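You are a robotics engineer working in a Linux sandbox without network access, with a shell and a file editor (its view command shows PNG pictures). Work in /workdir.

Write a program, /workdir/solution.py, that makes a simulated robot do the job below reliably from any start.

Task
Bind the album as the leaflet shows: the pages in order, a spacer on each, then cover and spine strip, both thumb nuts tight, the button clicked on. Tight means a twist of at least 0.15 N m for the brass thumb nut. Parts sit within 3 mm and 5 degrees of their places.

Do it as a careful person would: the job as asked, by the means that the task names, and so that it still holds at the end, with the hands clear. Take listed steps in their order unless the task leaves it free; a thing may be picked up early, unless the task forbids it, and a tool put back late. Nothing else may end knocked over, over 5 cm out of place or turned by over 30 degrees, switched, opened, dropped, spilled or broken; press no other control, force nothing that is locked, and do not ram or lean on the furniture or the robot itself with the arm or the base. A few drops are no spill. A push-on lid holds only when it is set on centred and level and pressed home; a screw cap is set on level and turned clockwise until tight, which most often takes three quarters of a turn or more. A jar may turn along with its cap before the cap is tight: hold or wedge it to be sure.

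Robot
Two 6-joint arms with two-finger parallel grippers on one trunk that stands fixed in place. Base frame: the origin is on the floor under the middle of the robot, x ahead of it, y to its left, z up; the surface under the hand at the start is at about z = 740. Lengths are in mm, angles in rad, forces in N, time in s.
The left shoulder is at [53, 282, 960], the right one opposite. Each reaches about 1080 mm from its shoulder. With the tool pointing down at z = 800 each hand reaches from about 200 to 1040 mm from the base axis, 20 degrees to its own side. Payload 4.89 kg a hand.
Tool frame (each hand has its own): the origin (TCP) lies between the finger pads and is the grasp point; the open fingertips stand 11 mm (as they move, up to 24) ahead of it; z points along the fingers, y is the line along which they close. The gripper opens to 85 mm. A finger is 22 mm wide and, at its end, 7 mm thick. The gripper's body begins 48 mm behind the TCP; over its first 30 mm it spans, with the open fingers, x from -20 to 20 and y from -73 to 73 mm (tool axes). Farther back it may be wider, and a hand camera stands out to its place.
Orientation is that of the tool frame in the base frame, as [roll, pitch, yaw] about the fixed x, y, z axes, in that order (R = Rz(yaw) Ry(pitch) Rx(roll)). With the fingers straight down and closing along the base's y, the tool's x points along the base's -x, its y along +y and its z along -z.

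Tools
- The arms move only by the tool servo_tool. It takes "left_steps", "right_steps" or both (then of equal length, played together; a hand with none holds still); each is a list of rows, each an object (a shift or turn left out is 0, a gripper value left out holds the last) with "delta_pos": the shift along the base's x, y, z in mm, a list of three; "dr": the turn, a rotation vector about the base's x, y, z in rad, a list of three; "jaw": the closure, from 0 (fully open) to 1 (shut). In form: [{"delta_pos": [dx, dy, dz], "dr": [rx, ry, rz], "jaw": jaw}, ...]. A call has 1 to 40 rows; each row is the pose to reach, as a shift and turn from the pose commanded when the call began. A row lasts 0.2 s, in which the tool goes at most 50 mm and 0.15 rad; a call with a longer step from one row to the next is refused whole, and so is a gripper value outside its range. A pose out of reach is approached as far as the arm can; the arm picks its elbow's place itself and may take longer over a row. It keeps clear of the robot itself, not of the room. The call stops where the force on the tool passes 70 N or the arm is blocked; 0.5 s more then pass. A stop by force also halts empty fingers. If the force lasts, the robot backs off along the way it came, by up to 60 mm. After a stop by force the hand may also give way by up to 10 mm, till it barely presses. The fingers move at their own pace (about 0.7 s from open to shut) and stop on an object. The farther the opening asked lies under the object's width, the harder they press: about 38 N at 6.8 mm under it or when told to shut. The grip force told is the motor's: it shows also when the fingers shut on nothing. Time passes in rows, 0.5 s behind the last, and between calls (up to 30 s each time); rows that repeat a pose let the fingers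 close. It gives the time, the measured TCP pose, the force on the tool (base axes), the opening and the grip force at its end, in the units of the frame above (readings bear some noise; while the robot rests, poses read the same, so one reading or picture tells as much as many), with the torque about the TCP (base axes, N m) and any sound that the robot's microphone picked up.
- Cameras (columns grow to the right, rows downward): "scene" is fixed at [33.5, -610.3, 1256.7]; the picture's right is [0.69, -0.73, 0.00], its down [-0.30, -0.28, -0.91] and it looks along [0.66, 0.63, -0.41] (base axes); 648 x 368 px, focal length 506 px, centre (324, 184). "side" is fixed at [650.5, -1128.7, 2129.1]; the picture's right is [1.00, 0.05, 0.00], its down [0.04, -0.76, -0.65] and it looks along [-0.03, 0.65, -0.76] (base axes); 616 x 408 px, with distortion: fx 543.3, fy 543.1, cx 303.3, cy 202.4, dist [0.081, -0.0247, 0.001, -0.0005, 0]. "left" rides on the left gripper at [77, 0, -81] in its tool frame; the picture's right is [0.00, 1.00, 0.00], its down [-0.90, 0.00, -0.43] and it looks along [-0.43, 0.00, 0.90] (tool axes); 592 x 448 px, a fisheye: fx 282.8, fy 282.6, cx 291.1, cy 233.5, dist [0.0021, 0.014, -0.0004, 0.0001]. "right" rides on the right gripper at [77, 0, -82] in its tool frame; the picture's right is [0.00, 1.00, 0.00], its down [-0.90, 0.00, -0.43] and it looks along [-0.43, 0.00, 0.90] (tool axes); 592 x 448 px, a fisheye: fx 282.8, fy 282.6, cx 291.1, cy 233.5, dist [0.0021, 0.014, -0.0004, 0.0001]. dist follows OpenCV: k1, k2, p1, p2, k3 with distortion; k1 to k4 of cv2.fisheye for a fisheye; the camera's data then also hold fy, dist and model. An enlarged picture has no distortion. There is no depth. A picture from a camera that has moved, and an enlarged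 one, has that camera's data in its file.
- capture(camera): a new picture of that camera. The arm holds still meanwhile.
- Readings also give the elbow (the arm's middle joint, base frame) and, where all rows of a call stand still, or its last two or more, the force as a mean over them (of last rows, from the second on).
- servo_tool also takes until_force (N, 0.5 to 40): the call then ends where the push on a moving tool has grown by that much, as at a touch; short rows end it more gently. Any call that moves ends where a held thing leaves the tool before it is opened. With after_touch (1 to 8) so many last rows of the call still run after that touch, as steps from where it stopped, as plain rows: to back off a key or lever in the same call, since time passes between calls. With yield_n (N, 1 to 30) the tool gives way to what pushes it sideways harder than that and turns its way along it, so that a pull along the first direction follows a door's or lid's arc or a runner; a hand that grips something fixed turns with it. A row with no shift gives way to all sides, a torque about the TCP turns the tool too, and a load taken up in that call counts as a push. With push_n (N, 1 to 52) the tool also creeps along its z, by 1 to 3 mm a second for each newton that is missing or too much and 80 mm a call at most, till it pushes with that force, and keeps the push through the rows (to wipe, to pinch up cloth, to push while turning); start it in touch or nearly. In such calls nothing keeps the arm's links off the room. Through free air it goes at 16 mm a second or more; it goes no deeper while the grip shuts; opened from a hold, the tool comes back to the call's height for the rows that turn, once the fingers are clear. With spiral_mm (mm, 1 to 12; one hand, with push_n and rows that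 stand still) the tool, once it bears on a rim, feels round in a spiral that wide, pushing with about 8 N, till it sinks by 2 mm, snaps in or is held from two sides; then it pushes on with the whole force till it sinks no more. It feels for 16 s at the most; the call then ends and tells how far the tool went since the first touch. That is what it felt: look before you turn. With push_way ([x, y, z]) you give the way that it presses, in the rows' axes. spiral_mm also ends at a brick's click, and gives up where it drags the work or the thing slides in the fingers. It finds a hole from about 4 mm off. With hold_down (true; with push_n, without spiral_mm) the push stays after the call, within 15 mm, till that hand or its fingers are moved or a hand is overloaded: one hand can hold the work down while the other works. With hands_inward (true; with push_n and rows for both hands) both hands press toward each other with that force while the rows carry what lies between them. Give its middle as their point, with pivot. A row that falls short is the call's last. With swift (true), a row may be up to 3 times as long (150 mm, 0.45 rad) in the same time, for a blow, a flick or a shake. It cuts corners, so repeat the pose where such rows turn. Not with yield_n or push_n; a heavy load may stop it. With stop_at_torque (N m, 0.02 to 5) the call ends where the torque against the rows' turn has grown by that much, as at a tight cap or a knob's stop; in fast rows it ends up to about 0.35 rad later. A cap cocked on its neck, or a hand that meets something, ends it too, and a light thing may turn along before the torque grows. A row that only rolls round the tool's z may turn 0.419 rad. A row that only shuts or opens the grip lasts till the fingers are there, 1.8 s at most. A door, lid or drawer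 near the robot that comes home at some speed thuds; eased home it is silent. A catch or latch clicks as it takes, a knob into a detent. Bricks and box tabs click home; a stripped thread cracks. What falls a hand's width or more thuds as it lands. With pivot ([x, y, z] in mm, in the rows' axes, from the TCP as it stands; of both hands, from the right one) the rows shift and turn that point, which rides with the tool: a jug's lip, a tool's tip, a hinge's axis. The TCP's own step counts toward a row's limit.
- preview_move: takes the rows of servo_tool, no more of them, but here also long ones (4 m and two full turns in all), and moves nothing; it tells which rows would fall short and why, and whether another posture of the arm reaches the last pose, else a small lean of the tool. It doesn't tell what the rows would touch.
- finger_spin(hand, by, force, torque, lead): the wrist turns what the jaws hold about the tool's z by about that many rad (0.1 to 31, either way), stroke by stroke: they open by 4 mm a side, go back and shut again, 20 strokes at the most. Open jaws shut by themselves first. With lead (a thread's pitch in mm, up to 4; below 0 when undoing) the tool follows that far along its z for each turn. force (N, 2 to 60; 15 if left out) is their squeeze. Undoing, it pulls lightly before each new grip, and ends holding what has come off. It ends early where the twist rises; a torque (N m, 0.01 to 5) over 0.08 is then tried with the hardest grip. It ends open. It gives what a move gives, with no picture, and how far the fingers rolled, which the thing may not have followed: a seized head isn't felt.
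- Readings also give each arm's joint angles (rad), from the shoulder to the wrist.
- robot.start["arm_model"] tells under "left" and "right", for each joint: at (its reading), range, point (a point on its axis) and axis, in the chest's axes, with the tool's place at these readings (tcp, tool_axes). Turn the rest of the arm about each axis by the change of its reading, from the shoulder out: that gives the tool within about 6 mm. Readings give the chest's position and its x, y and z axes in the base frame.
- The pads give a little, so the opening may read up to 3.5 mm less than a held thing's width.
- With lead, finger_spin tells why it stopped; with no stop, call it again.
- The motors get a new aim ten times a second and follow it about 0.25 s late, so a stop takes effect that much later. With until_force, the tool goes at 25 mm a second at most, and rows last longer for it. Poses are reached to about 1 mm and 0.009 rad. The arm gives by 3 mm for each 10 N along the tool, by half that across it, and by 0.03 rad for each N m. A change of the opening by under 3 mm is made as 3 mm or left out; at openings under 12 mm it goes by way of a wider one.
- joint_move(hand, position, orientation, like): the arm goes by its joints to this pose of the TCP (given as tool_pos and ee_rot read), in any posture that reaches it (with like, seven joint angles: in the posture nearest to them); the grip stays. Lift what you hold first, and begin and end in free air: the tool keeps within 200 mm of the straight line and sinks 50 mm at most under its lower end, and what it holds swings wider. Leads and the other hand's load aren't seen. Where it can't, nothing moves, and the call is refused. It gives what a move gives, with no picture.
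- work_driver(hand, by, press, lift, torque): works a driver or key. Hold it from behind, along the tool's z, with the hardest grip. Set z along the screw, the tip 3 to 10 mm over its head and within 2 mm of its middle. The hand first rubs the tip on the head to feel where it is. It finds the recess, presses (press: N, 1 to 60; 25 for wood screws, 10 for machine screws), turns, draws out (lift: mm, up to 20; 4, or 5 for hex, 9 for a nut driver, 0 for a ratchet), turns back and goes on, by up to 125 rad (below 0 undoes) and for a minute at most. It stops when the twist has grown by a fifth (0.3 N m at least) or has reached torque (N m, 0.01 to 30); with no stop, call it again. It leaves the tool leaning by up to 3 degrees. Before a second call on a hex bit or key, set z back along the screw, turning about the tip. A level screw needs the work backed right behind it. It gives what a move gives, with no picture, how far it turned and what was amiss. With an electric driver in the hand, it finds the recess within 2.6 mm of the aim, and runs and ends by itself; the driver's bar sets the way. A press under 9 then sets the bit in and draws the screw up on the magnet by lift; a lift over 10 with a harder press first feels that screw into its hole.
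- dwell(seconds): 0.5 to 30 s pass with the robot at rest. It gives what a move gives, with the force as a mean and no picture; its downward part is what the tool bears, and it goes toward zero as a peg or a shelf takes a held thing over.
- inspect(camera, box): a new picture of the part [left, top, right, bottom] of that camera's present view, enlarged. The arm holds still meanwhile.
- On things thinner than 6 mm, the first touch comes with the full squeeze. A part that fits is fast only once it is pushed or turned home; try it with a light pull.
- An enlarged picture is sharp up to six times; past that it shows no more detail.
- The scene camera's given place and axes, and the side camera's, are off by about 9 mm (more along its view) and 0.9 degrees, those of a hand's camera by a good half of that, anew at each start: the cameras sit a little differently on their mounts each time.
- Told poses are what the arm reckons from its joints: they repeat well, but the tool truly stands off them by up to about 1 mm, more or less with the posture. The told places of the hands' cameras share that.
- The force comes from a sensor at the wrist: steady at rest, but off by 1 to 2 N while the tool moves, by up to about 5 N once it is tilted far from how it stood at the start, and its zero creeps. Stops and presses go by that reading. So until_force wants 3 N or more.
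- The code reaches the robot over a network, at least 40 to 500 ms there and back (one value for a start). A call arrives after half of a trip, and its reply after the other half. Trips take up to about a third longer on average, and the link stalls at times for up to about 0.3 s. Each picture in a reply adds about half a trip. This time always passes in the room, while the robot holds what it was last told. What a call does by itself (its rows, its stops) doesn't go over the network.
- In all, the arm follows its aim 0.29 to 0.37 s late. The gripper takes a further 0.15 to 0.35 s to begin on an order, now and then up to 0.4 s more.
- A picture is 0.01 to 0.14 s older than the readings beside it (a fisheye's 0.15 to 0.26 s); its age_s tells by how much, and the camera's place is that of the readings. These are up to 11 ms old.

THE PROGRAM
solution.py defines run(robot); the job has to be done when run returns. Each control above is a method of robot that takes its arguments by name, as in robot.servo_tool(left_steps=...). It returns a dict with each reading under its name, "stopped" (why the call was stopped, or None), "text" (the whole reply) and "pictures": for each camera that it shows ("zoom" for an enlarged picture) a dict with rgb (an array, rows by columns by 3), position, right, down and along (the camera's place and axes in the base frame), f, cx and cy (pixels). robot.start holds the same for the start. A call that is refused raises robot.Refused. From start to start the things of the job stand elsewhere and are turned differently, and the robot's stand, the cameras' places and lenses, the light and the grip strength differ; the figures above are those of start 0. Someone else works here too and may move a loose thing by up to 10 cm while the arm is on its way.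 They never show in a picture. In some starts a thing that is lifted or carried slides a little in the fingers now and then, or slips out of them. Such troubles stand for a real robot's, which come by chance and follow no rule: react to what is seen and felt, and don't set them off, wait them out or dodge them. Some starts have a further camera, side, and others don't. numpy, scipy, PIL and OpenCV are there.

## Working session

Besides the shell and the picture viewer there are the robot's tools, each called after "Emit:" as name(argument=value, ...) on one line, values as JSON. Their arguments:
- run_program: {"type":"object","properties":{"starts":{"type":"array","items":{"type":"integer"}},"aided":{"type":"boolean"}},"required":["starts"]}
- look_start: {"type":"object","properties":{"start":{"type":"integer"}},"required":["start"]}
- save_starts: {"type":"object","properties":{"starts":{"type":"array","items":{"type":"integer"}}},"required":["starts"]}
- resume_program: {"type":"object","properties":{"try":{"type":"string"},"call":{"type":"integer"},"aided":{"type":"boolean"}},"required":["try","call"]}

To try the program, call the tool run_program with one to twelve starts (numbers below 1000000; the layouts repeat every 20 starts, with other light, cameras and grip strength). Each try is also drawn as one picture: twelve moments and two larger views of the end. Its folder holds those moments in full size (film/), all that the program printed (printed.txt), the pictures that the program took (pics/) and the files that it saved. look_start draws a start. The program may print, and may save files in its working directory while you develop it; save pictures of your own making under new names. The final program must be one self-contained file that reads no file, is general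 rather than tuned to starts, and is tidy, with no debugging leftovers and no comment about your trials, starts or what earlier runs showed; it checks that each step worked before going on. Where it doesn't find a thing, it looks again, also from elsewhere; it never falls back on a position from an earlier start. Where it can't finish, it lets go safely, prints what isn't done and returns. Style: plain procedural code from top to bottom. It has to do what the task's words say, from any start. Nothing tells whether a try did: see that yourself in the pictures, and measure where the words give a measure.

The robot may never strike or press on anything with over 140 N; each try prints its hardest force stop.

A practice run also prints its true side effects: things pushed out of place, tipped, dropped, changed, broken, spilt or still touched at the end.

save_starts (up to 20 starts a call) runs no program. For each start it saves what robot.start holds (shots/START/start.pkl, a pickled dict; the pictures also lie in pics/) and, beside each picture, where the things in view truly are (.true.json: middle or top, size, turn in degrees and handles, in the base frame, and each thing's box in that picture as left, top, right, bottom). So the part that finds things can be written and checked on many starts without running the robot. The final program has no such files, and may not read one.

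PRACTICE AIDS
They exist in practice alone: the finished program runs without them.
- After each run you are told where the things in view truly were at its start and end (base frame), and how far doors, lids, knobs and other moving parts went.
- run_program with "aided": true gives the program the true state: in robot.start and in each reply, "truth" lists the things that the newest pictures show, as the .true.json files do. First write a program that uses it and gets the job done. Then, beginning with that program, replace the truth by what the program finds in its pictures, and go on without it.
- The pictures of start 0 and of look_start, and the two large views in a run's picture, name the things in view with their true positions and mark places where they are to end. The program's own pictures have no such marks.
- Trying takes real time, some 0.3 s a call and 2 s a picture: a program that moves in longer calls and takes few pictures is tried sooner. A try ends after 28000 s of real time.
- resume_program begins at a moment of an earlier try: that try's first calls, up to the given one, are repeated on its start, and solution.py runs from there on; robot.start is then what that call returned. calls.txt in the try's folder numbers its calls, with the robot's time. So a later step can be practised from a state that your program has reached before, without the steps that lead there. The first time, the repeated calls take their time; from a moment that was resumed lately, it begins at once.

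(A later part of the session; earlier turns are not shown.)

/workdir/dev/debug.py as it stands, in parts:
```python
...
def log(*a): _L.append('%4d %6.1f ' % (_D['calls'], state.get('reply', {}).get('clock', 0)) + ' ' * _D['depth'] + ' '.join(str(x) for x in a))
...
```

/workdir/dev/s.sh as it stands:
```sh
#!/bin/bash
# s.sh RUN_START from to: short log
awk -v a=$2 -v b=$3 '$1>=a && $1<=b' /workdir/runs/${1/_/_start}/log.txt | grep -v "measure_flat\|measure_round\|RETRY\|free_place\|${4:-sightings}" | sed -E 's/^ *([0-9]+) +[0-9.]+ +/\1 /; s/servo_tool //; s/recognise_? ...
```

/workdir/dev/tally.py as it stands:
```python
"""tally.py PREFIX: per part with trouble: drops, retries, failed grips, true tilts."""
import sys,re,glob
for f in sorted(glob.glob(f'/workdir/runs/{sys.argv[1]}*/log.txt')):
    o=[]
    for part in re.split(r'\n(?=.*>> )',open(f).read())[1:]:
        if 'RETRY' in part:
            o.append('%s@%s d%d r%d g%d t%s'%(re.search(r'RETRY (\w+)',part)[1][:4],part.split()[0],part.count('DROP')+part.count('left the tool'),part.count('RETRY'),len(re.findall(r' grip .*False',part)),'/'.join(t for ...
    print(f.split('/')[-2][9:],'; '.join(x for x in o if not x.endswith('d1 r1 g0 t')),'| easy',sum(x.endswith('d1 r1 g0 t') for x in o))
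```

Emit:
run_program(starts=[23,33,34,40,41,43,44,45,46,47,48,49], aided=true)

```text
start 23: the program ran to its end; ended at 1148 s after 468 calls; force stops 0; side effects: none; picture: runs/020_start23/film.png
truly, at the start (base frame, mm): green album page middle [733.0, 295.0, 762.0], turned -90.0 degrees; kraft spacer middle [733.0, -280.0, 761.0], turned -90.0 degrees; pink album page middle [628.0, 95.0, 762.0], turned -90.0 degrees; kraft spacer middle [733.0, -327.0, 761.0], turned -90.0 degrees; yellow album page middle [761.0, 145.0, 762.0], turned -90.0 degrees; kraft spacer middle [733.0, -374.0, 761.0], turned -90.0 degrees; blue album page middle [628.0, 195.0, 762.0], turned -90.0 degrees; kraft spacer middle [761.0, -233.0, 761.0], turned -90.0 degrees; album front cover middle [628.0, -155.0, 764.0], turned -90.0 degrees; red spine strip middle [628.0, -230.0, 760.0], turned -90.0 degrees; brass thumb nut middle [738.0, -43.0, 755.0], turned -77.0 degrees; brass thumb nut middle [811.0, -65.0, 755.0], turned -9.0 degrees; ivory cover button middle [714.0, 24.0, 755.0], turned -115.0 degrees; album back cover middle [603.0, -30.0, 783.0], turned -90.0 degrees; album project board middle [673.0, -30.0, 752.0], turned -90.0 degrees
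truly, at the end (base frame, mm): green album page middle [604.0, -30.0, 767.0], turned -90.0 degrees; kraft spacer middle [604.0, -11.0, 768.0], turned -90.0 degrees; pink album page middle [604.0, -30.0, 774.0], turned -90.0 degrees; kraft spacer middle [604.0, -11.0, 775.0], turned -90.0 degrees; yellow album page middle [604.0, -30.0, 780.0], turned -90.0 degrees; kraft spacer middle [604.0, -11.0, 781.0], turned -90.0 degrees; blue album page middle [604.0, -30.0, 787.0], turned -90.0 degrees; kraft spacer middle [604.0, -11.0, 788.0], turned -90.0 degrees; album front cover middle [604.0, -30.0, 795.0], turned -90.0 degrees; red spine strip middle [604.0, -11.0, 794.0], turned -90.0 degrees; brass thumb nut middle [644.0, -11.0, 803.0], turned 113.0 degrees; brass thumb nut middle [564.0, -11.0, 802.0], turned -26.0 degrees; ivory cover button middle [599.0, -38.0, 800.0], turned 154.0 degrees; album back cover middle [604.0, -30.0, 783.0], turned -90.0 degrees; album project board middle [673.0, -30.0, 752.0], turned -90.0 degrees; album leaflet middle [943.0, -30.0, 873.0], turned -90.0 degrees
The album is bound.
 468 1148.1 END real 2524 s, cpu 47 s ; retries: 3

start 33: the program ran to its end; ended at 937 s after 407 calls; force stops 0; side effects: none; picture: runs/020_start33/film.png
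truly, at the start (base frame, mm): green album page middle [733.0, 295.0, 762.0], turned -90.0 degrees; kraft spacer middle [733.0, -280.0, 761.0], turned -90.0 degrees; pink album page middle [628.0, 95.0, 762.0], turned -90.0 degrees; kraft spacer middle [733.0, -327.0, 761.0], turned -90.0 degrees; yellow album page middle [761.0, 145.0, 762.0], turned -90.0 degrees; kraft spacer middle [733.0, -374.0, 761.0], turned -90.0 degrees; blue album page middle [628.0, 195.0, 762.0], turned -90.0 degrees; kraft spacer middle [761.0, -233.0, 761.0], turned -90.0 degrees; album front cover middle [628.0, -155.0, 764.0], turned -90.0 degrees; red spine strip middle [628.0, -230.0, 760.0], turned -90.0 degrees; brass thumb nut middle [809.0, -161.0, 755.0], turned 45.0 degrees; brass thumb nut middle [731.0, -27.0, 755.0], turned -99.0 degrees; ivory cover button middle [776.0, 23.0, 755.0], turned 45.0 degrees; album back cover middle [603.0, -30.0, 783.0], turned -90.0 degrees; album project board middle [673.0, -30.0, 752.0], turned -90.0 degrees
truly, at the end (base frame, mm): green album page middle [603.0, -30.0, 767.0], turned -89.0 degrees; kraft spacer middle [602.0, -11.0, 781.0], turned -89.0 degrees; pink album page middle [603.0, -30.0, 774.0], turned -89.0 degrees; kraft spacer middle [603.0, -11.0, 768.0], turned -89.0 degrees; yellow album page middle [603.0, -30.0, 780.0], turned -89.0 degrees; kraft spacer middle [603.0, -12.0, 775.0], turned -89.0 degrees; blue album page middle [603.0, -30.0, 787.0], turned -89.0 degrees; kraft spacer middle [603.0, -12.0, 788.0], turned -89.0 degrees; album front cover middle [603.0, -30.0, 795.0], turned -89.0 degrees; red spine strip middle [603.0, -11.0, 794.0], turned -89.0 degrees; brass thumb nut middle [563.0,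 -11.0, 802.0], turned -4.0 degrees; brass thumb nut middle [643.0, -11.0, 802.0], turned -147.0 degrees; ivory cover button middle [598.0, -38.0, 799.0], turned -45.0 degrees; album back cover middle [603.0, -30.0, 783.0], turned -89.0 degrees; album project board middle [673.0, -30.0, 752.0], turned -90.0 degrees; album leaflet middle [947.0, -47.0, 873.0], turned -90.0 degrees
The album is bound.
 407  936.5 END real 2039 s, cpu 39 s ; retries: 0

start 34: the program ran to its end; ended at 1037 s after 422 calls; force stops 0; side effects: none; picture: runs/020_start34/film.png
truly, at the start (base frame, mm): green album page middle [683.0, 295.0, 762.0], turned -90.0 degrees; kraft spacer middle [683.0, -280.0, 761.0], turned -90.0 degrees; pink album page middle [578.0, 95.0, 762.0], turned -90.0 degrees; kraft spacer middle [683.0, -327.0, 761.0], turned -90.0 degrees; yellow album page middle [711.0, 145.0, 762.0], turned -90.0 degrees; kraft spacer middle [683.0, -374.0, 761.0], turned -90.0 degrees; blue album page middle [578.0, 195.0, 762.0], turned -90.0 degrees; kraft spacer middle [711.0, -233.0, 761.0], turned -90.0 degrees; album front cover middle [578.0, -155.0, 764.0], turned -90.0 degrees; red spine strip middle [578.0, -230.0, 760.0], turned -90.0 degrees; brass thumb nut middle [731.0, 52.0, 755.0], turned 151.0 degrees; brass thumb nut middle [769.0, -136.0, 755.0], turned 92.0 degrees; ivory cover button middle [749.0, 93.0, 755.0], turned 94.0 degrees; album back cover middle [553.0, -30.0, 783.0], turned -90.0 degrees; album leaflet middle [893.0, -30.0, 873.0], turned -90.0 degrees; album project board middle [623.0, -30.0, 752.0], turned -90.0 degrees
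truly, at the end (base frame, mm): green album page middle [554.0, -30.0, 767.0], turned -89.0 degrees; kraft spacer middle [553.0, -11.0, 775.0], turned -89.0 degrees; pink album page middle [553.0, -30.0, 774.0], turned -89.0 degrees; kraft spacer middle [554.0, -11.0, 768.0], turned -89.0 degrees; yellow album page middle [554.0, -30.0, 780.0], turned -89.0 degrees; kraft spacer middle [553.0, -11.0, 781.0], turned -89.0 degrees; blue album page middle [554.0, -30.0, 787.0], turned -89.0 degrees; kraft spacer middle [553.0, -11.0, 788.0], turned -89.0 degrees; album front cover middle [554.0, -29.0, 795.0], turned -89.0 degrees; red spine strip middle [554.0, -12.0, 794.0], turned -89.0 degrees; brass thumb nut middle [594.0, -11.0, 802.0], turned 149.0 degrees; brass thumb nut middle [514.0, -11.0, 802.0], turned 151.0 degrees; ivory cover button middle [549.0, -37.0, 799.0], turned 5.0 degrees; album project board middle [623.0, -30.0, 752.0], turned -90.0 degrees; album back cover middle [554.0, -30.0, 783.0], turned -90.0 degrees; album leaflet middle [893.0, -30.0, 873.0], turned -90.0 degrees
The album is bound.
 422 1037.1 END real 2029 s, cpu 44 s ; retries: 1

start 40: the program ran to its end; ended at 1070 s after 415 calls; force stops 0; side effects: none; picture: runs/020_start40/film.png
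truly, at the start (base frame, mm): green album page middle [733.0, 295.0, 762.0], turned -90.0 degrees; kraft spacer middle [733.0, -280.0, 761.0], turned -90.0 degrees; pink album page middle [628.0, 95.0, 762.0], turned -90.0 degrees; kraft spacer middle [733.0, -327.0, 761.0], turned -90.0 degrees; yellow album page middle [761.0, 145.0, 762.0], turned -90.0 degrees; kraft spacer middle [733.0, -374.0, 761.0], turned -90.0 degrees; blue album page middle [628.0, 195.0, 762.0], turned -90.0 degrees; kraft spacer middle [761.0, -233.0, 761.0], turned -90.0 degrees; album front cover middle [628.0, -155.0, 764.0], turned -90.0 degrees; red spine strip middle [628.0, -230.0, 760.0], turned -90.0 degrees; brass thumb nut middle [801.0, -122.0, 755.0], turned 110.0 degrees; brass thumb nut middle [755.0, 46.0, 755.0], turned -136.0 degrees; ivory cover button middle [799.0, 51.0, 755.0], turned 36.0 degrees; album back cover middle [603.0, -30.0, 783.0], turned -90.0 degrees; album project board middle [673.0, -30.0, 752.0], turned -90.0 degrees; album leaflet middle [947.0, -58.0, 873.0], turned -91.0 degrees
truly, at the end (base frame, mm): green album page middle [602.0, -30.0, 767.0], turned -90.0 degrees; kraft spacer middle [602.0, -12.0, 768.0], turned -89.0 degrees; pink album page middle [602.0, -30.0, 774.0], turned -90.0 degrees; kraft spacer middle [602.0, -11.0, 775.0], turned -90.0 degrees; yellow album page middle [602.0, -30.0, 780.0], turned -89.0 degrees; kraft spacer middle [602.0, -12.0, 781.0], turned -90.0 degrees; blue album page middle [602.0, -30.0, 786.0], turned -89.0 degrees; kraft spacer middle [602.0, -12.0, 788.0], turned -89.0 degrees; album front cover middle [602.0, -30.0, 795.0], turned -90.0 degrees; red spine strip middle [601.0, -12.0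, 794.0], turned -90.0 degrees; brass thumb nut middle [562.0, -11.0, 802.0], turned 61.0 degrees; brass thumb nut middle [642.0, -12.0, 802.0], turned 178.0 degrees; ivory cover button middle [597.0, -38.0, 799.0], turned -94.0 degrees; album project board middle [673.0, -30.0, 752.0], turned -90.0 degrees; album back cover middle [602.0, -31.0, 783.0], turned -90.0 degrees; album leaflet middle [947.0, -58.0, 873.0], turned -91.0 degrees
The album is bound.
 415 1070.4 END real 2063 s, cpu 40 s ; retries: 1

start 41: the program ran to its end; ended at 973 s after 409 calls; force stops 0; side effects: none; picture: runs/020_start41/film.png
truly, at the start (base frame, mm): green album page middle [683.0, 295.0, 762.0], turned -90.0 degrees; kraft spacer middle [683.0, -280.0, 761.0], turned -90.0 degrees; pink album page middle [578.0, 95.0, 762.0], turned -90.0 degrees; kraft spacer middle [683.0, -327.0, 761.0], turned -90.0 degrees; yellow album page middle [711.0, 145.0, 762.0], turned -90.0 degrees; kraft spacer middle [683.0, -374.0, 761.0], turned -90.0 degrees; blue album page middle [578.0, 195.0, 762.0], turned -90.0 degrees; kraft spacer middle [711.0, -233.0, 761.0], turned -90.0 degrees; album front cover middle [578.0, -155.0, 764.0], turned -90.0 degrees; red spine strip middle [578.0, -230.0, 760.0], turned -90.0 degrees; brass thumb nut middle [745.0, 45.0, 755.0], turned -15.0 degrees; brass thumb nut middle [718.0, 86.0, 755.0], turned -10.0 degrees; ivory cover button middle [610.0, 41.0, 755.0], turned -19.0 degrees; album back cover middle [553.0, -30.0, 783.0], turned -90.0 degrees; album project board middle [623.0, -30.0, 752.0], turned -90.0 degrees
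truly, at the end (base frame, mm): green album page middle [553.0, -30.0, 767.0], turned -90.0 degrees; kraft spacer middle [552.0, -11.0, 775.0], turned -90.0 degrees; pink album page middle [552.0, -29.0, 774.0], turned -89.0 degrees; kraft spacer middle [553.0, -11.0, 768.0], turned -90.0 degrees; yellow album page middle [552.0, -30.0, 780.0], turned -90.0 degrees; kraft spacer middle [552.0, -11.0, 781.0], turned -90.0 degrees; blue album page middle [552.0, -29.0, 786.0], turned -90.0 degrees; kraft spacer middle [552.0, -11.0, 788.0], turned -90.0 degrees; album front cover middle [553.0, -29.0, 795.0], turned -90.0 degrees; red spine strip middle [552.0, -11.0, 794.0], turned -90.0 degrees; brass thumb nut middle [513.0, -11.0, 802.0], turned -62.0 degrees; brass thumb nut middle [593.0, -10.0, 802.0], turned -67.0 degrees; ivory cover button middle [548.0, -37.0, 799.0], turned -154.0 degrees; album back cover middle [553.0, -30.0, 783.0], turned -90.0 degrees; album project board middle [623.0, -30.0, 752.0], turned -90.0 degrees; album leaflet middle [899.0, 15.0, 873.0], turned -91.0 degrees
The album is bound.
 409  973.3 END real 2030 s, cpu 38 s ; retries: 0

start 43: the program ran to its end; ended at 1059 s after 410 calls; force stops 0; side effects: none; picture: runs/020_start43/film.png
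truly, at the start (base frame, mm): green album page middle [733.0, 295.0, 762.0], turned -90.0 degrees; kraft spacer middle [733.0, -280.0, 761.0], turned -90.0 degrees; pink album page middle [628.0, 95.0, 762.0], turned -90.0 degrees; kraft spacer middle [733.0, -327.0, 761.0], turned -90.0 degrees; yellow album page middle [761.0, 145.0, 762.0], turned -90.0 degrees; kraft spacer middle [733.0, -374.0, 761.0], turned -90.0 degrees; blue album page middle [628.0, 195.0, 762.0], turned -90.0 degrees; kraft spacer middle [761.0, -233.0, 761.0], turned -90.0 degrees; album front cover middle [628.0, -155.0, 764.0], turned -90.0 degrees; red spine strip middle [628.0, -230.0, 760.0], turned -90.0 degrees; brass thumb nut middle [738.0, -43.0, 755.0], turned -76.0 degrees; brass thumb nut middle [811.0, -65.0, 755.0], turned -9.0 degrees; ivory cover button middle [714.0, 24.0, 755.0], turned -115.0 degrees; album back cover middle [603.0, -30.0, 783.0], turned -90.0 degrees; album project board middle [673.0, -30.0, 752.0], turned -90.0 degrees
truly, at the end (base frame, mm): green album page middle [604.0, -29.0, 767.0], turned -90.0 degrees; kraft spacer middle [604.0, -10.0, 768.0], turned -90.0 degrees; pink album page middle [603.0, -29.0, 774.0], turned -89.0 degrees; kraft spacer middle [604.0, -10.0, 781.0], turned -90.0 degrees; yellow album page middle [603.0, -30.0, 780.0], turned -90.0 degrees; kraft spacer middle [604.0, -11.0, 775.0], turned -89.0 degrees; blue album page middle [604.0, -29.0, 786.0], turned -90.0 degrees; kraft spacer middle [604.0, -10.0, 788.0], turned -90.0 degrees; album front cover middle [604.0, -29.0, 795.0], turned -90.0 degrees; red spine strip middle [604.0, -10.0, 794.0], turned -90.0 degrees; brass thumb nut middle [644.0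, -10.0, 802.0], turned -108.0 degrees; brass thumb nut middle [564.0, -11.0, 802.0], turned -56.0 degrees; ivory cover button middle [599.0, -37.0, 799.0], turned 155.0 degrees; album project board middle [673.0, -30.0, 752.0], turned -90.0 degrees; album back cover middle [604.0, -30.0, 783.0], turned -90.0 degrees; album leaflet middle [943.0, -30.0, 873.0], turned -90.0 degrees
The album is bound.
 410 1058.6 END real 2201 s, cpu 39 s ; retries: 0

start 44: the program ran to its end; ended at 942 s after 429 calls; force stops 0; side effects: none; picture: runs/020_start44/film.png
truly, at the start (base frame, mm): green album page middle [783.0, 295.0, 762.0], turned -90.0 degrees; kraft spacer middle [783.0, -280.0, 761.0], turned -90.0 degrees; pink album page middle [678.0, 95.0, 762.0], turned -90.0 degrees; kraft spacer middle [783.0, -327.0, 761.0], turned -90.0 degrees; yellow album page middle [811.0, 145.0, 762.0], turned -90.0 degrees; kraft spacer middle [783.0, -374.0, 761.0], turned -90.0 degrees; blue album page middle [678.0, 195.0, 762.0], turned -90.0 degrees; kraft spacer middle [811.0, -233.0, 761.0], turned -90.0 degrees; album front cover middle [678.0, -155.0, 764.0], turned -90.0 degrees; red spine strip middle [678.0, -230.0, 760.0], turned -90.0 degrees; brass thumb nut middle [780.0, -153.0, 755.0], turned -92.0 degrees; brass thumb nut middle [855.0, -50.0, 755.0], turned -24.0 degrees; ivory cover button middle [764.0, 88.0, 755.0], turned -6.0 degrees; album back cover middle [653.0, -30.0, 783.0], turned -90.0 degrees; album project board middle [723.0, -30.0, 752.0], turned -90.0 degrees
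truly, at the end (base frame, mm): green album page middle [654.0, -29.0, 767.0], turned -89.0 degrees; kraft spacer middle [654.0, -11.0, 768.0], turned -90.0 degrees; pink album page middle [654.0, -30.0, 774.0], turned -90.0 degrees; kraft spacer middle [653.0, -11.0, 775.0], turned -90.0 degrees; yellow album page middle [654.0, -30.0, 780.0], turned -90.0 degrees; kraft spacer middle [653.0, -11.0, 781.0], turned -90.0 degrees; blue album page middle [654.0, -30.0, 787.0], turned -89.0 degrees; kraft spacer middle [654.0, -11.0, 788.0], turned -89.0 degrees; album front cover middle [654.0, -29.0, 795.0], turned -90.0 degrees; red spine strip middle [653.0, -11.0, 794.0], turned -89.0 degrees; brass thumb nut middle [694.0, -10.0, 802.0], turned -141.0 degrees; brass thumb nut middle [614.0, -11.0, 802.0], turned -74.0 degrees; ivory cover button middle [649.0, -37.0, 799.0], turned -96.0 degrees; album project board middle [723.0, -30.0, 752.0], turned -90.0 degrees; album back cover middle [654.0, -29.0, 783.0], turned -90.0 degrees; album leaflet middle [995.0, -22.0, 873.0], turned -89.0 degrees
The album is bound.
 429  941.8 END real 2093 s, cpu 45 s ; retries: 1

start 45: the program ran to its end; ended at 988 s after 418 calls; force stops 0; side effects: none; picture: runs/020_start45/film.png
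truly, at the start (base frame, mm): green album page middle [683.0, 295.0, 762.0], turned -90.0 degrees; kraft spacer middle [683.0, -280.0, 761.0], turned -90.0 degrees; pink album page middle [578.0, 95.0, 762.0], turned -90.0 degrees; kraft spacer middle [683.0, -327.0, 761.0], turned -90.0 degrees; yellow album page middle [711.0, 145.0, 762.0], turned -90.0 degrees; kraft spacer middle [683.0, -374.0, 761.0], turned -90.0 degrees; blue album page middle [578.0, 195.0, 762.0], turned -90.0 degrees; kraft spacer middle [711.0, -233.0, 761.0], turned -90.0 degrees; album front cover middle [578.0, -155.0, 764.0], turned -90.0 degrees; red spine strip middle [578.0, -230.0, 760.0], turned -90.0 degrees; brass thumb nut middle [672.0, -117.0, 755.0], turned 89.0 degrees; brass thumb nut middle [596.0, 25.0, 755.0], turned 179.0 degrees; ivory cover button middle [763.0, -82.0, 755.0], turned 2.0 degrees; album back cover middle [553.0, -30.0, 783.0], turned -90.0 degrees; album project board middle [623.0, -30.0, 752.0], turned -90.0 degrees; album leaflet middle [897.0, -44.0, 873.0], turned -91.0 degrees
truly, at the end (base frame, mm): green album page middle [554.0, -30.0, 767.0], turned -90.0 degrees; kraft spacer middle [554.0, -11.0, 781.0], turned -90.0 degrees; pink album page middle [554.0, -29.0, 774.0], turned -90.0 degrees; kraft spacer middle [554.0, -10.0, 768.0], turned -89.0 degrees; yellow album page middle [554.0, -29.0, 780.0], turned -90.0 degrees; kraft spacer middle [554.0, -11.0, 775.0], turned -90.0 degrees; blue album page middle [554.0, -29.0, 787.0], turned -90.0 degrees; kraft spacer middle [554.0, -11.0, 788.0], turned -90.0 degrees; album front cover middle [554.0, -29.0, 795.0], turned -90.0 degrees; red spine strip middle [554.0, -11.0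, 794.0], turned -90.0 degrees; brass thumb nut middle [594.0, -11.0, 802.0], turned 49.0 degrees; brass thumb nut middle [514.0, -11.0, 802.0], turned 62.0 degrees; ivory cover button middle [549.0, -37.0, 799.0], turned 92.0 degrees; album project board middle [623.0, -30.0, 752.0], turned -90.0 degrees; album back cover middle [554.0, -30.0, 783.0], turned -90.0 degrees; album leaflet middle [897.0, -44.0, 873.0], turned -91.0 degrees
The album is bound.
 418  987.6 END real 2002 s, cpu 39 s ; retries: 0

start 46: the program ran to its end; ended at 980 s after 409 calls; force stops 0; side effects: none; picture: runs/020_start46/film.png
truly, at the start (base frame, mm): green album page middle [683.0, 295.0, 762.0], turned -90.0 degrees; kraft spacer middle [683.0, -280.0, 761.0], turned -90.0 degrees; pink album page middle [578.0, 95.0, 762.0], turned -90.0 degrees; kraft spacer middle [683.0, -327.0, 761.0], turned -90.0 degrees; yellow album page middle [711.0, 145.0, 762.0], turned -90.0 degrees; kraft spacer middle [683.0, -374.0, 761.0], turned -90.0 degrees; blue album page middle [578.0, 195.0, 762.0], turned -90.0 degrees; kraft spacer middle [711.0, -233.0, 761.0], turned -90.0 degrees; album front cover middle [578.0, -155.0, 764.0], turned -90.0 degrees; red spine strip middle [578.0, -230.0, 760.0], turned -90.0 degrees; brass thumb nut middle [716.0, -186.0, 755.0], turned 120.0 degrees; brass thumb nut middle [750.0, -12.0, 755.0], turned -175.0 degrees; ivory cover button middle [688.0, -6.0, 755.0], turned 150.0 degrees; album back cover middle [553.0, -30.0, 783.0], turned -90.0 degrees; album project board middle [623.0, -30.0, 752.0], turned -90.0 degrees; album leaflet middle [893.0, -30.0, 873.0], turned -90.0 degrees
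truly, at the end (base frame, mm): green album page middle [553.0, -30.0, 767.0], turned -89.0 degrees; kraft spacer middle [553.0, -11.0, 775.0], turned -89.0 degrees; pink album page middle [554.0, -29.0, 774.0], turned -89.0 degrees; kraft spacer middle [553.0, -11.0, 768.0], turned -89.0 degrees; yellow album page middle [554.0, -29.0, 780.0], turned -89.0 degrees; kraft spacer middle [554.0, -10.0, 781.0], turned -89.0 degrees; blue album page middle [553.0, -29.0, 786.0], turned -89.0 degrees; kraft spacer middle [553.0, -11.0, 788.0], turned -90.0 degrees; album front cover middle [554.0, -29.0, 795.0], turned -90.0 degrees; red spine strip middle [553.0, -10.0, 794.0], turned -89.0 degrees; brass thumb nut middle [594.0, -10.0, 802.0], turned 71.0 degrees; brass thumb nut middle [514.0, -11.0, 802.0], turned 139.0 degrees; ivory cover button middle [549.0, -37.0, 799.0], turned 61.0 degrees; album back cover middle [554.0, -30.0, 783.0], turned -90.0 degrees; album project board middle [623.0, -30.0, 752.0], turned -90.0 degrees; album leaflet middle [893.0, -30.0, 873.0], turned -90.0 degrees
The album is bound.
 409  979.9 END real 2004 s, cpu 40 s ; retries: 1

start 47: the program ran to its end; ended at 1019 s after 400 calls; force stops 0; side effects: none; picture: runs/020_start47/film.png
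truly, at the start (base frame, mm): green album page middle [683.0, 295.0, 762.0], turned -90.0 degrees; kraft spacer middle [683.0, -280.0, 761.0], turned -90.0 degrees; pink album page middle [578.0, 95.0, 762.0], turned -90.0 degrees; kraft spacer middle [683.0, -327.0, 761.0], turned -90.0 degrees; yellow album page middle [711.0, 145.0, 762.0], turned -90.0 degrees; kraft spacer middle [683.0, -374.0, 761.0], turned -90.0 degrees; blue album page middle [578.0, 195.0, 762.0], turned -90.0 degrees; kraft spacer middle [711.0, -233.0, 761.0], turned -90.0 degrees; album front cover middle [578.0, -155.0, 764.0], turned -90.0 degrees; red spine strip middle [578.0, -230.0, 760.0], turned -90.0 degrees; brass thumb nut middle [722.0, -97.0, 755.0], turned -56.0 degrees; brass thumb nut middle [686.0, -30.0, 755.0], turned 178.0 degrees; ivory cover button middle [729.0, 32.0, 755.0], turned 30.0 degrees; album back cover middle [553.0, -30.0, 783.0], turned -90.0 degrees; album leaflet middle [895.0, -15.0, 873.0], turned -90.0 degrees; album project board middle [623.0, -30.0, 752.0], turned -90.0 degrees
truly, at the end (base frame, mm): green album page middle [553.0, -30.0, 767.0], turned -89.0 degrees; kraft spacer middle [553.0, -11.0, 781.0], turned -90.0 degrees; pink album page middle [553.0, -30.0, 774.0], turned -90.0 degrees; kraft spacer middle [553.0, -11.0, 768.0], turned -89.0 degrees; yellow album page middle [553.0, -29.0, 780.0], turned -89.0 degrees; kraft spacer middle [553.0, -11.0, 775.0], turned -89.0 degrees; blue album page middle [553.0, -30.0, 787.0], turned -89.0 degrees; kraft spacer middle [553.0, -11.0, 788.0], turned -90.0 degrees; album front cover middle [553.0, -29.0, 795.0], turned -89.0 degrees; red spine strip middle [553.0, -11.0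, 794.0], turned -89.0 degrees; brass thumb nut middle [593.0, -10.0, 802.0], turned -100.0 degrees; brass thumb nut middle [513.0, -11.0, 802.0], turned 132.0 degrees; ivory cover button middle [548.0, -37.0, 799.0], turned -60.0 degrees; album back cover middle [553.0, -30.0, 783.0], turned -90.0 degrees; album project board middle [623.0, -30.0, 752.0], turned -90.0 degrees; album leaflet middle [895.0, -15.0, 873.0], turned -90.0 degrees
The album is bound.
 400 1018.8 END real 1990 s, cpu 37 s ; retries: 0

start 48: the program ran to its end; ended at 1119 s after 451 calls; force stops 0; side effects: none; picture: runs/020_start48/film.png
truly, at the start (base frame, mm): green album page middle [683.0, 295.0, 762.0], turned -90.0 degrees; kraft spacer middle [683.0, -280.0, 761.0], turned -90.0 degrees; pink album page middle [578.0, 95.0, 762.0], turned -90.0 degrees; kraft spacer middle [683.0, -327.0, 761.0], turned -90.0 degrees; yellow album page middle [711.0, 145.0, 762.0], turned -90.0 degrees; kraft spacer middle [683.0, -374.0, 761.0], turned -90.0 degrees; blue album page middle [578.0, 195.0, 762.0], turned -90.0 degrees; kraft spacer middle [711.0, -233.0, 761.0], turned -90.0 degrees; album front cover middle [578.0, -155.0, 764.0], turned -90.0 degrees; red spine strip middle [578.0, -230.0, 760.0], turned -90.0 degrees; brass thumb nut middle [719.0, -193.0, 755.0], turned 102.0 degrees; brass thumb nut middle [656.0, -73.0, 755.0], turned 180.0 degrees; ivory cover button middle [714.0, -38.0, 755.0], turned 34.0 degrees; album back cover middle [553.0, -30.0, 783.0], turned -90.0 degrees; album project board middle [623.0, -30.0, 752.0], turned -90.0 degrees; album leaflet middle [893.0, -30.0, 873.0], turned -90.0 degrees
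truly, at the end (base frame, mm): green album page middle [552.0, -29.0, 767.0], turned -90.0 degrees; kraft spacer middle [553.0, -11.0, 768.0], turned -90.0 degrees; pink album page middle [552.0, -30.0, 774.0], turned -90.0 degrees; kraft spacer middle [552.0, -11.0, 781.0], turned -90.0 degrees; yellow album page middle [553.0, -30.0, 780.0], turned -90.0 degrees; kraft spacer middle [553.0, -11.0, 775.0], turned -90.0 degrees; blue album page middle [553.0, -29.0, 786.0], turned -90.0 degrees; kraft spacer middle [553.0, -11.0, 788.0], turned -90.0 degrees; album front cover middle [553.0, -29.0, 795.0], turned -90.0 degrees; red spine strip middle [553.0, -11.0, 794.0], turned -90.0 degrees; brass thumb nut middle [593.0, -10.0, 802.0], turned 60.0 degrees; brass thumb nut middle [513.0, -10.0, 802.0], turned 133.0 degrees; ivory cover button middle [548.0, -37.0, 799.0], turned 122.0 degrees; album project board middle [623.0, -30.0, 752.0], turned -90.0 degrees; album back cover middle [553.0, -29.0, 783.0], turned -90.0 degrees; album leaflet middle [893.0, -30.0, 873.0], turned -90.0 degrees
The album is bound.
 451 1119.2 END real 2134 s, cpu 40 s ; retries: 1

start 49: the program ran to its end; ended at 896 s after 408 calls; force stops 0; side effects: none; picture: runs/020_start49/film.png
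truly, at the start (base frame, mm): green album page middle [683.0, 295.0, 762.0], turned -90.0 degrees; kraft spacer middle [683.0, -280.0, 761.0], turned -90.0 degrees; pink album page middle [578.0, 95.0, 762.0], turned -90.0 degrees; kraft spacer middle [683.0, -327.0, 761.0], turned -90.0 degrees; yellow album page middle [711.0, 145.0, 762.0], turned -90.0 degrees; kraft spacer middle [683.0, -374.0, 761.0], turned -90.0 degrees; blue album page middle [578.0, 195.0, 762.0], turned -90.0 degrees; kraft spacer middle [711.0, -233.0, 761.0], turned -90.0 degrees; album front cover middle [578.0, -155.0, 764.0], turned -90.0 degrees; red spine strip middle [578.0, -230.0, 760.0], turned -90.0 degrees; brass thumb nut middle [655.0, -51.0, 755.0], turned 120.0 degrees; brass thumb nut middle [751.0, -114.0, 755.0], turned -152.0 degrees; ivory cover button middle [671.0, -192.0, 755.0], turned 67.0 degrees; album leaflet middle [895.0, -100.0, 873.0], turned -90.0 degrees; album back cover middle [553.0, -30.0, 783.0], turned -90.0 degrees; album project board middle [623.0, -30.0, 752.0], turned -90.0 degrees
truly, at the end (base frame, mm): green album page middle [552.0, -31.0, 767.0], turned -90.0 degrees; kraft spacer middle [552.0, -12.0, 768.0], turned -90.0 degrees; pink album page middle [552.0, -31.0, 774.0], turned -90.0 degrees; kraft spacer middle [552.0, -11.0, 781.0], turned -90.0 degrees; yellow album page middle [552.0, -31.0, 780.0], turned -90.0 degrees; kraft spacer middle [553.0, -12.0, 775.0], turned -90.0 degrees; blue album page middle [552.0, -31.0, 786.0], turned -90.0 degrees; kraft spacer middle [552.0, -12.0, 788.0], turned -90.0 degrees; album front cover middle [552.0, -30.0, 795.0], turned -90.0 degrees; red spine strip middle [552.0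, -12.0, 794.0], turned -90.0 degrees; brass thumb nut middle [592.0, -12.0, 802.0], turned 76.0 degrees; brass thumb nut middle [512.0, -12.0, 802.0], turned 152.0 degrees; ivory cover button middle [547.0, -38.0, 799.0], turned 133.0 degrees; album leaflet middle [895.0, -100.0, 873.0], turned -90.0 degrees; album project board middle [623.0, -30.0, 752.0], turned -90.0 degrees; album back cover middle [552.0, -31.0, 783.0], turned -90.0 degrees
The album is bound.
 408  896.2 END real 1836 s, cpu 38 s ; retries: 0
```

```bash
cd /workdir; python3 dev/tally.py 020; grep -h "finger_spin\|height_on_pin\|push_n\|heard" runs/020_start23/log.txt | cut -c1-260; grep -c "thud" runs/020*/log.txt
```

```text
23 fron@251 d0 r1 g0 t5; spin@308 d0 r2 g1 t | easy 0
33  | easy 0
34 yell@149 d1 r1 g0 t5 | easy 0
40 butt@366 d0 r1 g1 t | easy 0
41  | easy 0
43  | easy 0
44 fron@254 d0 r1 g0 t5 | easy 0
45  | easy 0
46 nut@299 d0 r1 g1 t | easy 0
47  | easy 0
48 spac@253 d0 r1 g0 t | easy 0
49  | easy 0
 390  681.0     * finger_spin right {'by': 31, 'torque': 0.25, 'lead': 0.8} [643.6, -11.1, 824.3] F [-1.6, -1.2, 0.5] w 33.3 0.1 ['fingers rolled: 17.977', 'strokes: 7']
 391  748.2   height_on_pin right nut = 1.70
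 393  749.9     * finger_spin right {'by': 31, 'torque': 0.25, 'lead': 0.8} [642.8, -11.0, 825.0] F [-0.5, -0.5, -0.3] w 32.5 0.1 ['fingers rolled: 15.708', 'strokes: 6']
 394  813.2   height_on_pin right nut = -0.28
 396  815.0     * finger_spin right {'by': 31, 'torque': 0.25, 'lead': 0.8} [643.8, -9.9, 823.5] F [-0.9, -1.5, -1.3] w 32.5 0.0 ['fingers rolled: 0.559', 'strokes: 2', 'stopped: the twist at the wrist rose to the torque asked for']
 397  839.5     * finger_spin right {'by': 3, 'torque': 0.25, 'lead': 0.8} [644.3, -10.3, 823.7] F [-0.6, -1.0, -0.6] w 32.5 0.1 ['fingers rolled: 0.0', 'strokes: 2', 'stopped: the twist at the wrist rose to the torque asked for']
 398  852.8   height_on_pin right nut = -0.38
 424  898.9     * finger_spin right {'by': 31, 'torque': 0.25, 'lead': 0.8} [563.7, -11.4, 823.1] F [-0.8, -1.1, 0.0] w 33.6 0.0 ['fingers rolled: 17.802', 'strokes: 7']
 425  964.7   height_on_pin right nut = 1.68
 427  966.4     * finger_spin right {'by': 31, 'torque': 0.25, 'lead': 0.8} [563.9, -10.4, 823.8] F [-1.0, -1.2, -0.7] w 33.3 0.1 ['fingers rolled: 15.708', 'strokes: 6']
 428 1030.6   height_on_pin right nut = 0.20
 430 1032.3     * finger_spin right {'by': 31, 'torque': 0.25, 'lead': 0.8} [563.5, -10.6, 823.9] F [-1.4, -0.4, -0.4] w 32.5 0.1 ['fingers rolled: 3.473', 'strokes: 4', 'stopped: the twist at the wrist rose to the torque asked for']
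 431 1067.9     * finger_spin right {'by': 3, 'torque': 0.25, 'lead': 0.8} [563.7, -10.5, 824.0] F [-0.9, -0.9, -0.5] w 32.5 0.1 ['fingers rolled: 0.0', 'strokes: 2', 'stopped: the twist at the wrist rose to the torque asked for']
 432 1080.9   height_on_pin right nut = -0.63
 460 1130.2     * servo_tool left {'push_n': 12} [599.2, -37.7, 831.1] F [0.4, 0.6, 11.9] w 0.0 32.4 []
 461 1132.6     * servo_tool left {'push_n': 25} [599.3, -37.8, 829.8] F [-3.9, 3.9, 25.0] w 0.0 32.7 ['heard: snap']
 464 1139.5   height_on_pin left button = -0.81
runs/020_start23/log.txt:0
runs/020_start33/log.txt:0
runs/020_start34/log.txt:0
runs/020_start40/log.txt:0
runs/020_start41/log.txt:0
runs/020_start43/log.txt:0
runs/020_start44/log.txt:0
runs/020_start45/log.txt:0
runs/020_start46/log.txt:0
runs/020_start47/log.txt:0
runs/020_start48/log.txt:0
runs/020_start49/log.txt:0
```

View /workdir/runs/020_start23/film.png

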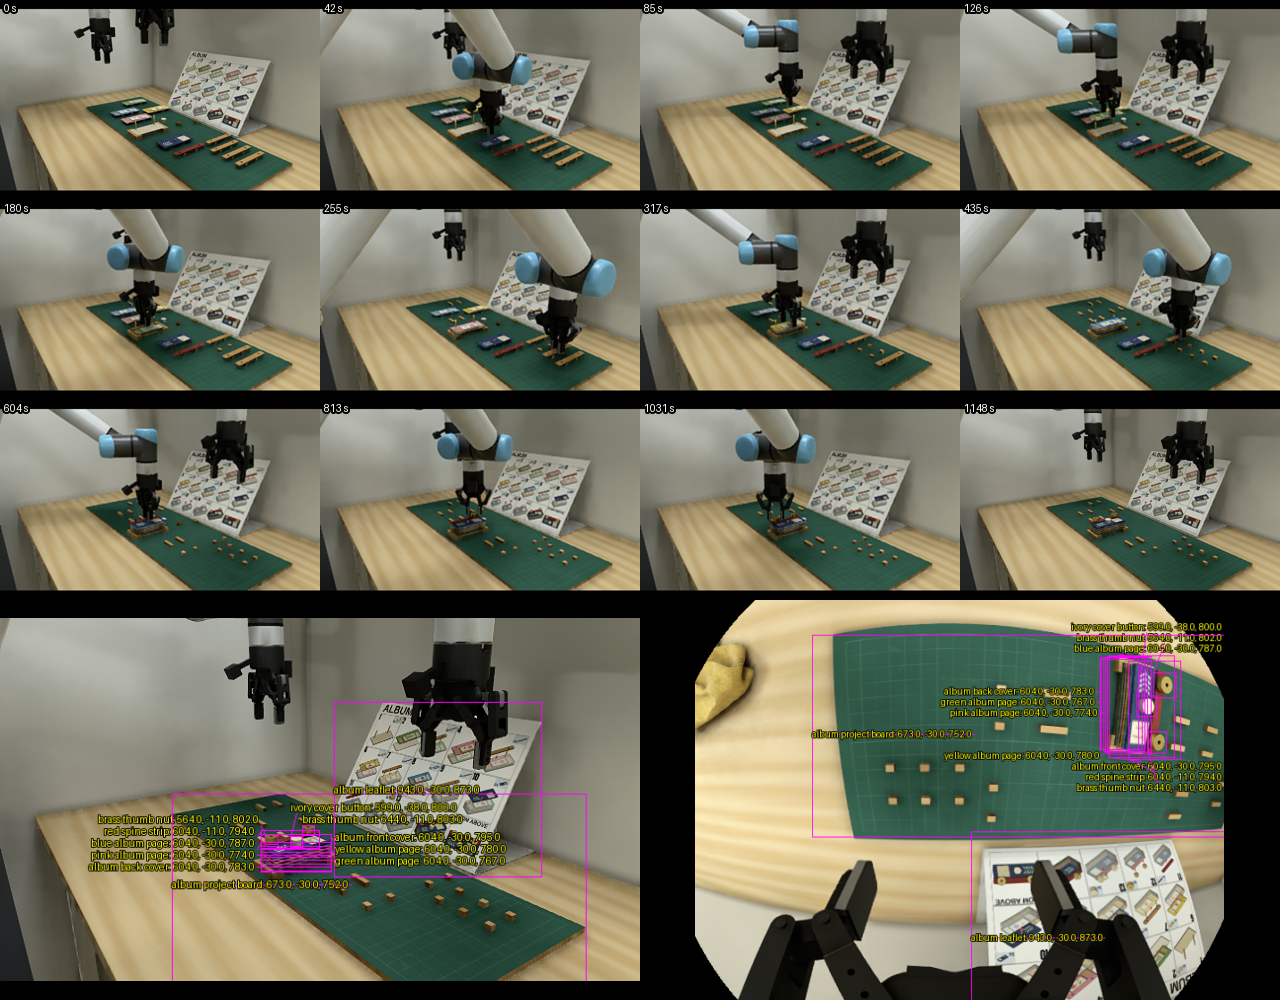

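```bash
cd /workdir; cat > dev/nuts.py <<'EOF'
import sys,re,glob
for f in sorted(glob.glob(f'/workdir/runs/{sys.argv[1]}*/log.txt')):
    o=[]
    for part in re.split(r'\n(?=.*>> )',open(f).read())[1:]:
        if '>> fasten' in part:
            r=[float(x) for x in re.findall(r'rolled: ([-\d.]+)',part)]; h=re.findall(r'height_on_pin.*= (\S+)',part)
            o.append('%5.1f rad h %s %s'%(sum(r),h[-1] if h else '-', 'snap' if 'snap' in part else ''))
    print(f.split('/')[-2][9:],' | '.join(o))
EOF
python3 dev/nuts.py 020; W=150 dev/s.sh 020_23 251 372 "best_way"
```

```text
23  34.2 rad h -0.38  |  37.0 rad h -0.63  |   0.0 rad h -0.81 snap
33  37.8 rad h -1.07  |  39.0 rad h -0.67  |   0.0 rad h -0.58 snap
34  37.0 rad h -0.99  |  38.0 rad h -0.89  |   0.0 rad h -1.37 snap
40  38.0 rad h -0.79  |  38.1 rad h 0.08  |   0.0 rad h -0.95 snap
41  38.1 rad h -0.44  |  37.7 rad h -0.99  |   0.0 rad h -0.83 snap
43  37.9 rad h -1.17  |  37.8 rad h -0.77  |   0.0 rad h -1.19 snap
44  37.7 rad h -0.81  |  38.4 rad h -0.69  |   0.0 rad h -0.75 snap
45  38.7 rad h -0.60  |  38.1 rad h -1.39  |   0.0 rad h -0.46 snap
46  37.9 rad h -1.25  |  38.1 rad h -0.92  |   0.0 rad h -1.27 snap
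47  37.8 rad h -1.56  |  38.2 rad h -1.06  |   0.0 rad h -0.58 snap
48  38.2 rad h -1.74  |  38.2 rad h -0.35  |   0.0 rad h -1.01 snap
49  37.9 rad h -1.54  |  38.2 rad h -0.94  |   0.0 rad h -1.32 snap
251 >> stack_part 8
256 sightings v85 front cover 
256 sightings v86 front cover 0.8@626,-155,759
258 rec (v87) front cover [626.8 -156. 759.] = (<[627.8 -154.4 758.9] [-0.3 -0.1 0.1]>,1.0)
258 truth front cover [628.0, -155.0] 759.0 yaw -90.0 tilt 0
264 grip right front cover <[627.8 -154.4 758.9] [0. 0. 0.1]> <[627.8 -154.4 774.2] [-180. 0. -179.9]> 54.0 65.0 8.0 = True
268 measure_held right front cover = <[0.7 0.1 15.5] [180. 0. 179.9]>
270 * right {'uf': 4} [603.8, -29.7, 819.6] F [-0.1, -1.0, 2.4] w 50.1 18.1 ['row 4 ']
271 measure_held right front cover = <[0.8 0.1 15.5] [-180. -0. 179.9]>
273 * right {'uf': 4} [603.4, -30.0, 819.6] F [-0.8, -0.8, 0.6] w 50.1 18.6 ['row 4 ']
274 measure_held right front cover = <[0.7 0.1 15.5] [180. 0.1 179.9]>
276 * right {'uf': 4} [602.6, -29.4, 818.6] F [-1.2, -1.4, -0.2] w 50.1 18.6 ['row 5 ']
277 measure_held right front cover = <[0.7 0.1 15.5] [180. 0.1 179.9]>
280 measure_held right front cover = <[0.8 0.2 15.5] [180. 0.1 179.9]>
281 thread right 8 = True
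286 sightings v95 front cover 0.7@603,-30,794 0.7@605,-30,774 0.7@603,-26,759 0.6@603,-26,749 0.3@603,-44,759
288 rec (v96) front cover [603.3 -30.3 794.] = (<[603.6 -29.7 791.4] [4.6 -0.2 0.1]>,0.9)
290 rec leaning (v96,v97) front cover = (<[603.5 -29.7 791.7] [5.1 -0.1 0.1]>,0.9)
290 truth front cover [604.0, -30.0] 789.0 yaw -90.0 tilt 5
296 grip right front cover <[603.5 -29.7 791.7] [5.1 -0.1 0.1]> <[603.5 -29.8 808.6] [-180. 0.1 -179.9]> 54.0 65.0 4.0 = True
298 measure_held right front cover = <[-0.1 0.0 16.1] [180. -0.1 -179.9]>
300 * right {'uf': 4} [602.3, -30.2, 819.3] F [-0.4, 0.1, -0.5] w 50.4 15.7 ['row 5 ']
301 measure_held right front cover = <[-0.2 0.0 16.3] [-180. 0. -180.]>
304 measure_held right front cover = <[-0.8 0.3 16.9] [-180. 0.1 -180.]>
305 thread right 8 = True
308 >> stack_part 9
313 sightings v103 spine strip 
313 sightings v104 spine strip 0.9@626,-230,759
315 rec (v105) spine strip [626.7 -230.2 759.] = (<[627.3 -229.2 759.6] [-0.1 0.1 0.1]>,1.0)
315 truth spine strip [628.0, -230.0] 759.0 yaw -90.0 tilt 0
321 grip right spine strip <[627.3 -229.2 759.6] [0. 0. 0.1]> <[627.3 -229.2 778.9] [-180. 0. -179.9]> 16.0 27.0 8.0 = True
325 measure_held right spine strip = <[-0.1 0.1 19.5] [-180. -0.1 179.8]>
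328 measure_held right spine strip = <[-0.3 0.1 19.4] [-180. -0.3 179.8]>
329 thread right 9 = True
335 sightings v110 spine strip 0.9@603,-11,794 0.7@603,-11,774 0.6@629,-11,749 0.6@603,-11,759 0.3@561,-11,749
339 rec (v112) spine strip [603. -11.9 794.3] = (<[602.7 -11.9 794.6] [0.8 0.8 0.2]>,0.8)
339 truth spine strip [604.0, -12.0] 793.0 yaw -90.0 tilt 0
345 grip left spine strip <[602.7 -11.9 794.6] [0. 0. 0.2]> <[614.7 -11.9 817.9] [-180. 0. -179.8]> 16.0 27.0 4.0 = False
348 sightings v114 spine strip 0.8@603,-13,794 0.7@603,-13,774 0.7@625,-13,749 0.7@599,-13,759 0.4@555,-13,749
352 rec (v116) spine strip [602.8 -12. 794.7] = (<[602.9 -12.4 794.7] [-0.3 0.7 -0.]>,0.9)
352 truth spine strip [604.0, -12.0] 793.0 yaw -90.0 tilt 0
358 grip left spine strip <[602.9 -12.4 794.7] [0. 0. -0.]> <[578.9 -12.4 818.] [180. 0. 180.]> 16.0 27.0 4.0 = True
360 measure_held left spine strip = <[-24.8 -0.0 24.4] [180. -0.2 -179.9]>
363 measure_held left spine strip = <[-24.9 0.0 24.6] [180. -0.1 -180.]>
364 thread left 9 = True
367 >> fasten nut [40. 19. 43.]
371 sightings v121 nut 1.5@739,-43,749 1.1@809,-65,749 0.8@715,26,749 0.7@781,158,749 0.6@755,304,749
371 sightings v122 nut 1.5@737,-41,749 1.0@809,-63,749 0.8@659,-61,749 0.7@711,22,749 0.7@545,-61,749
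```

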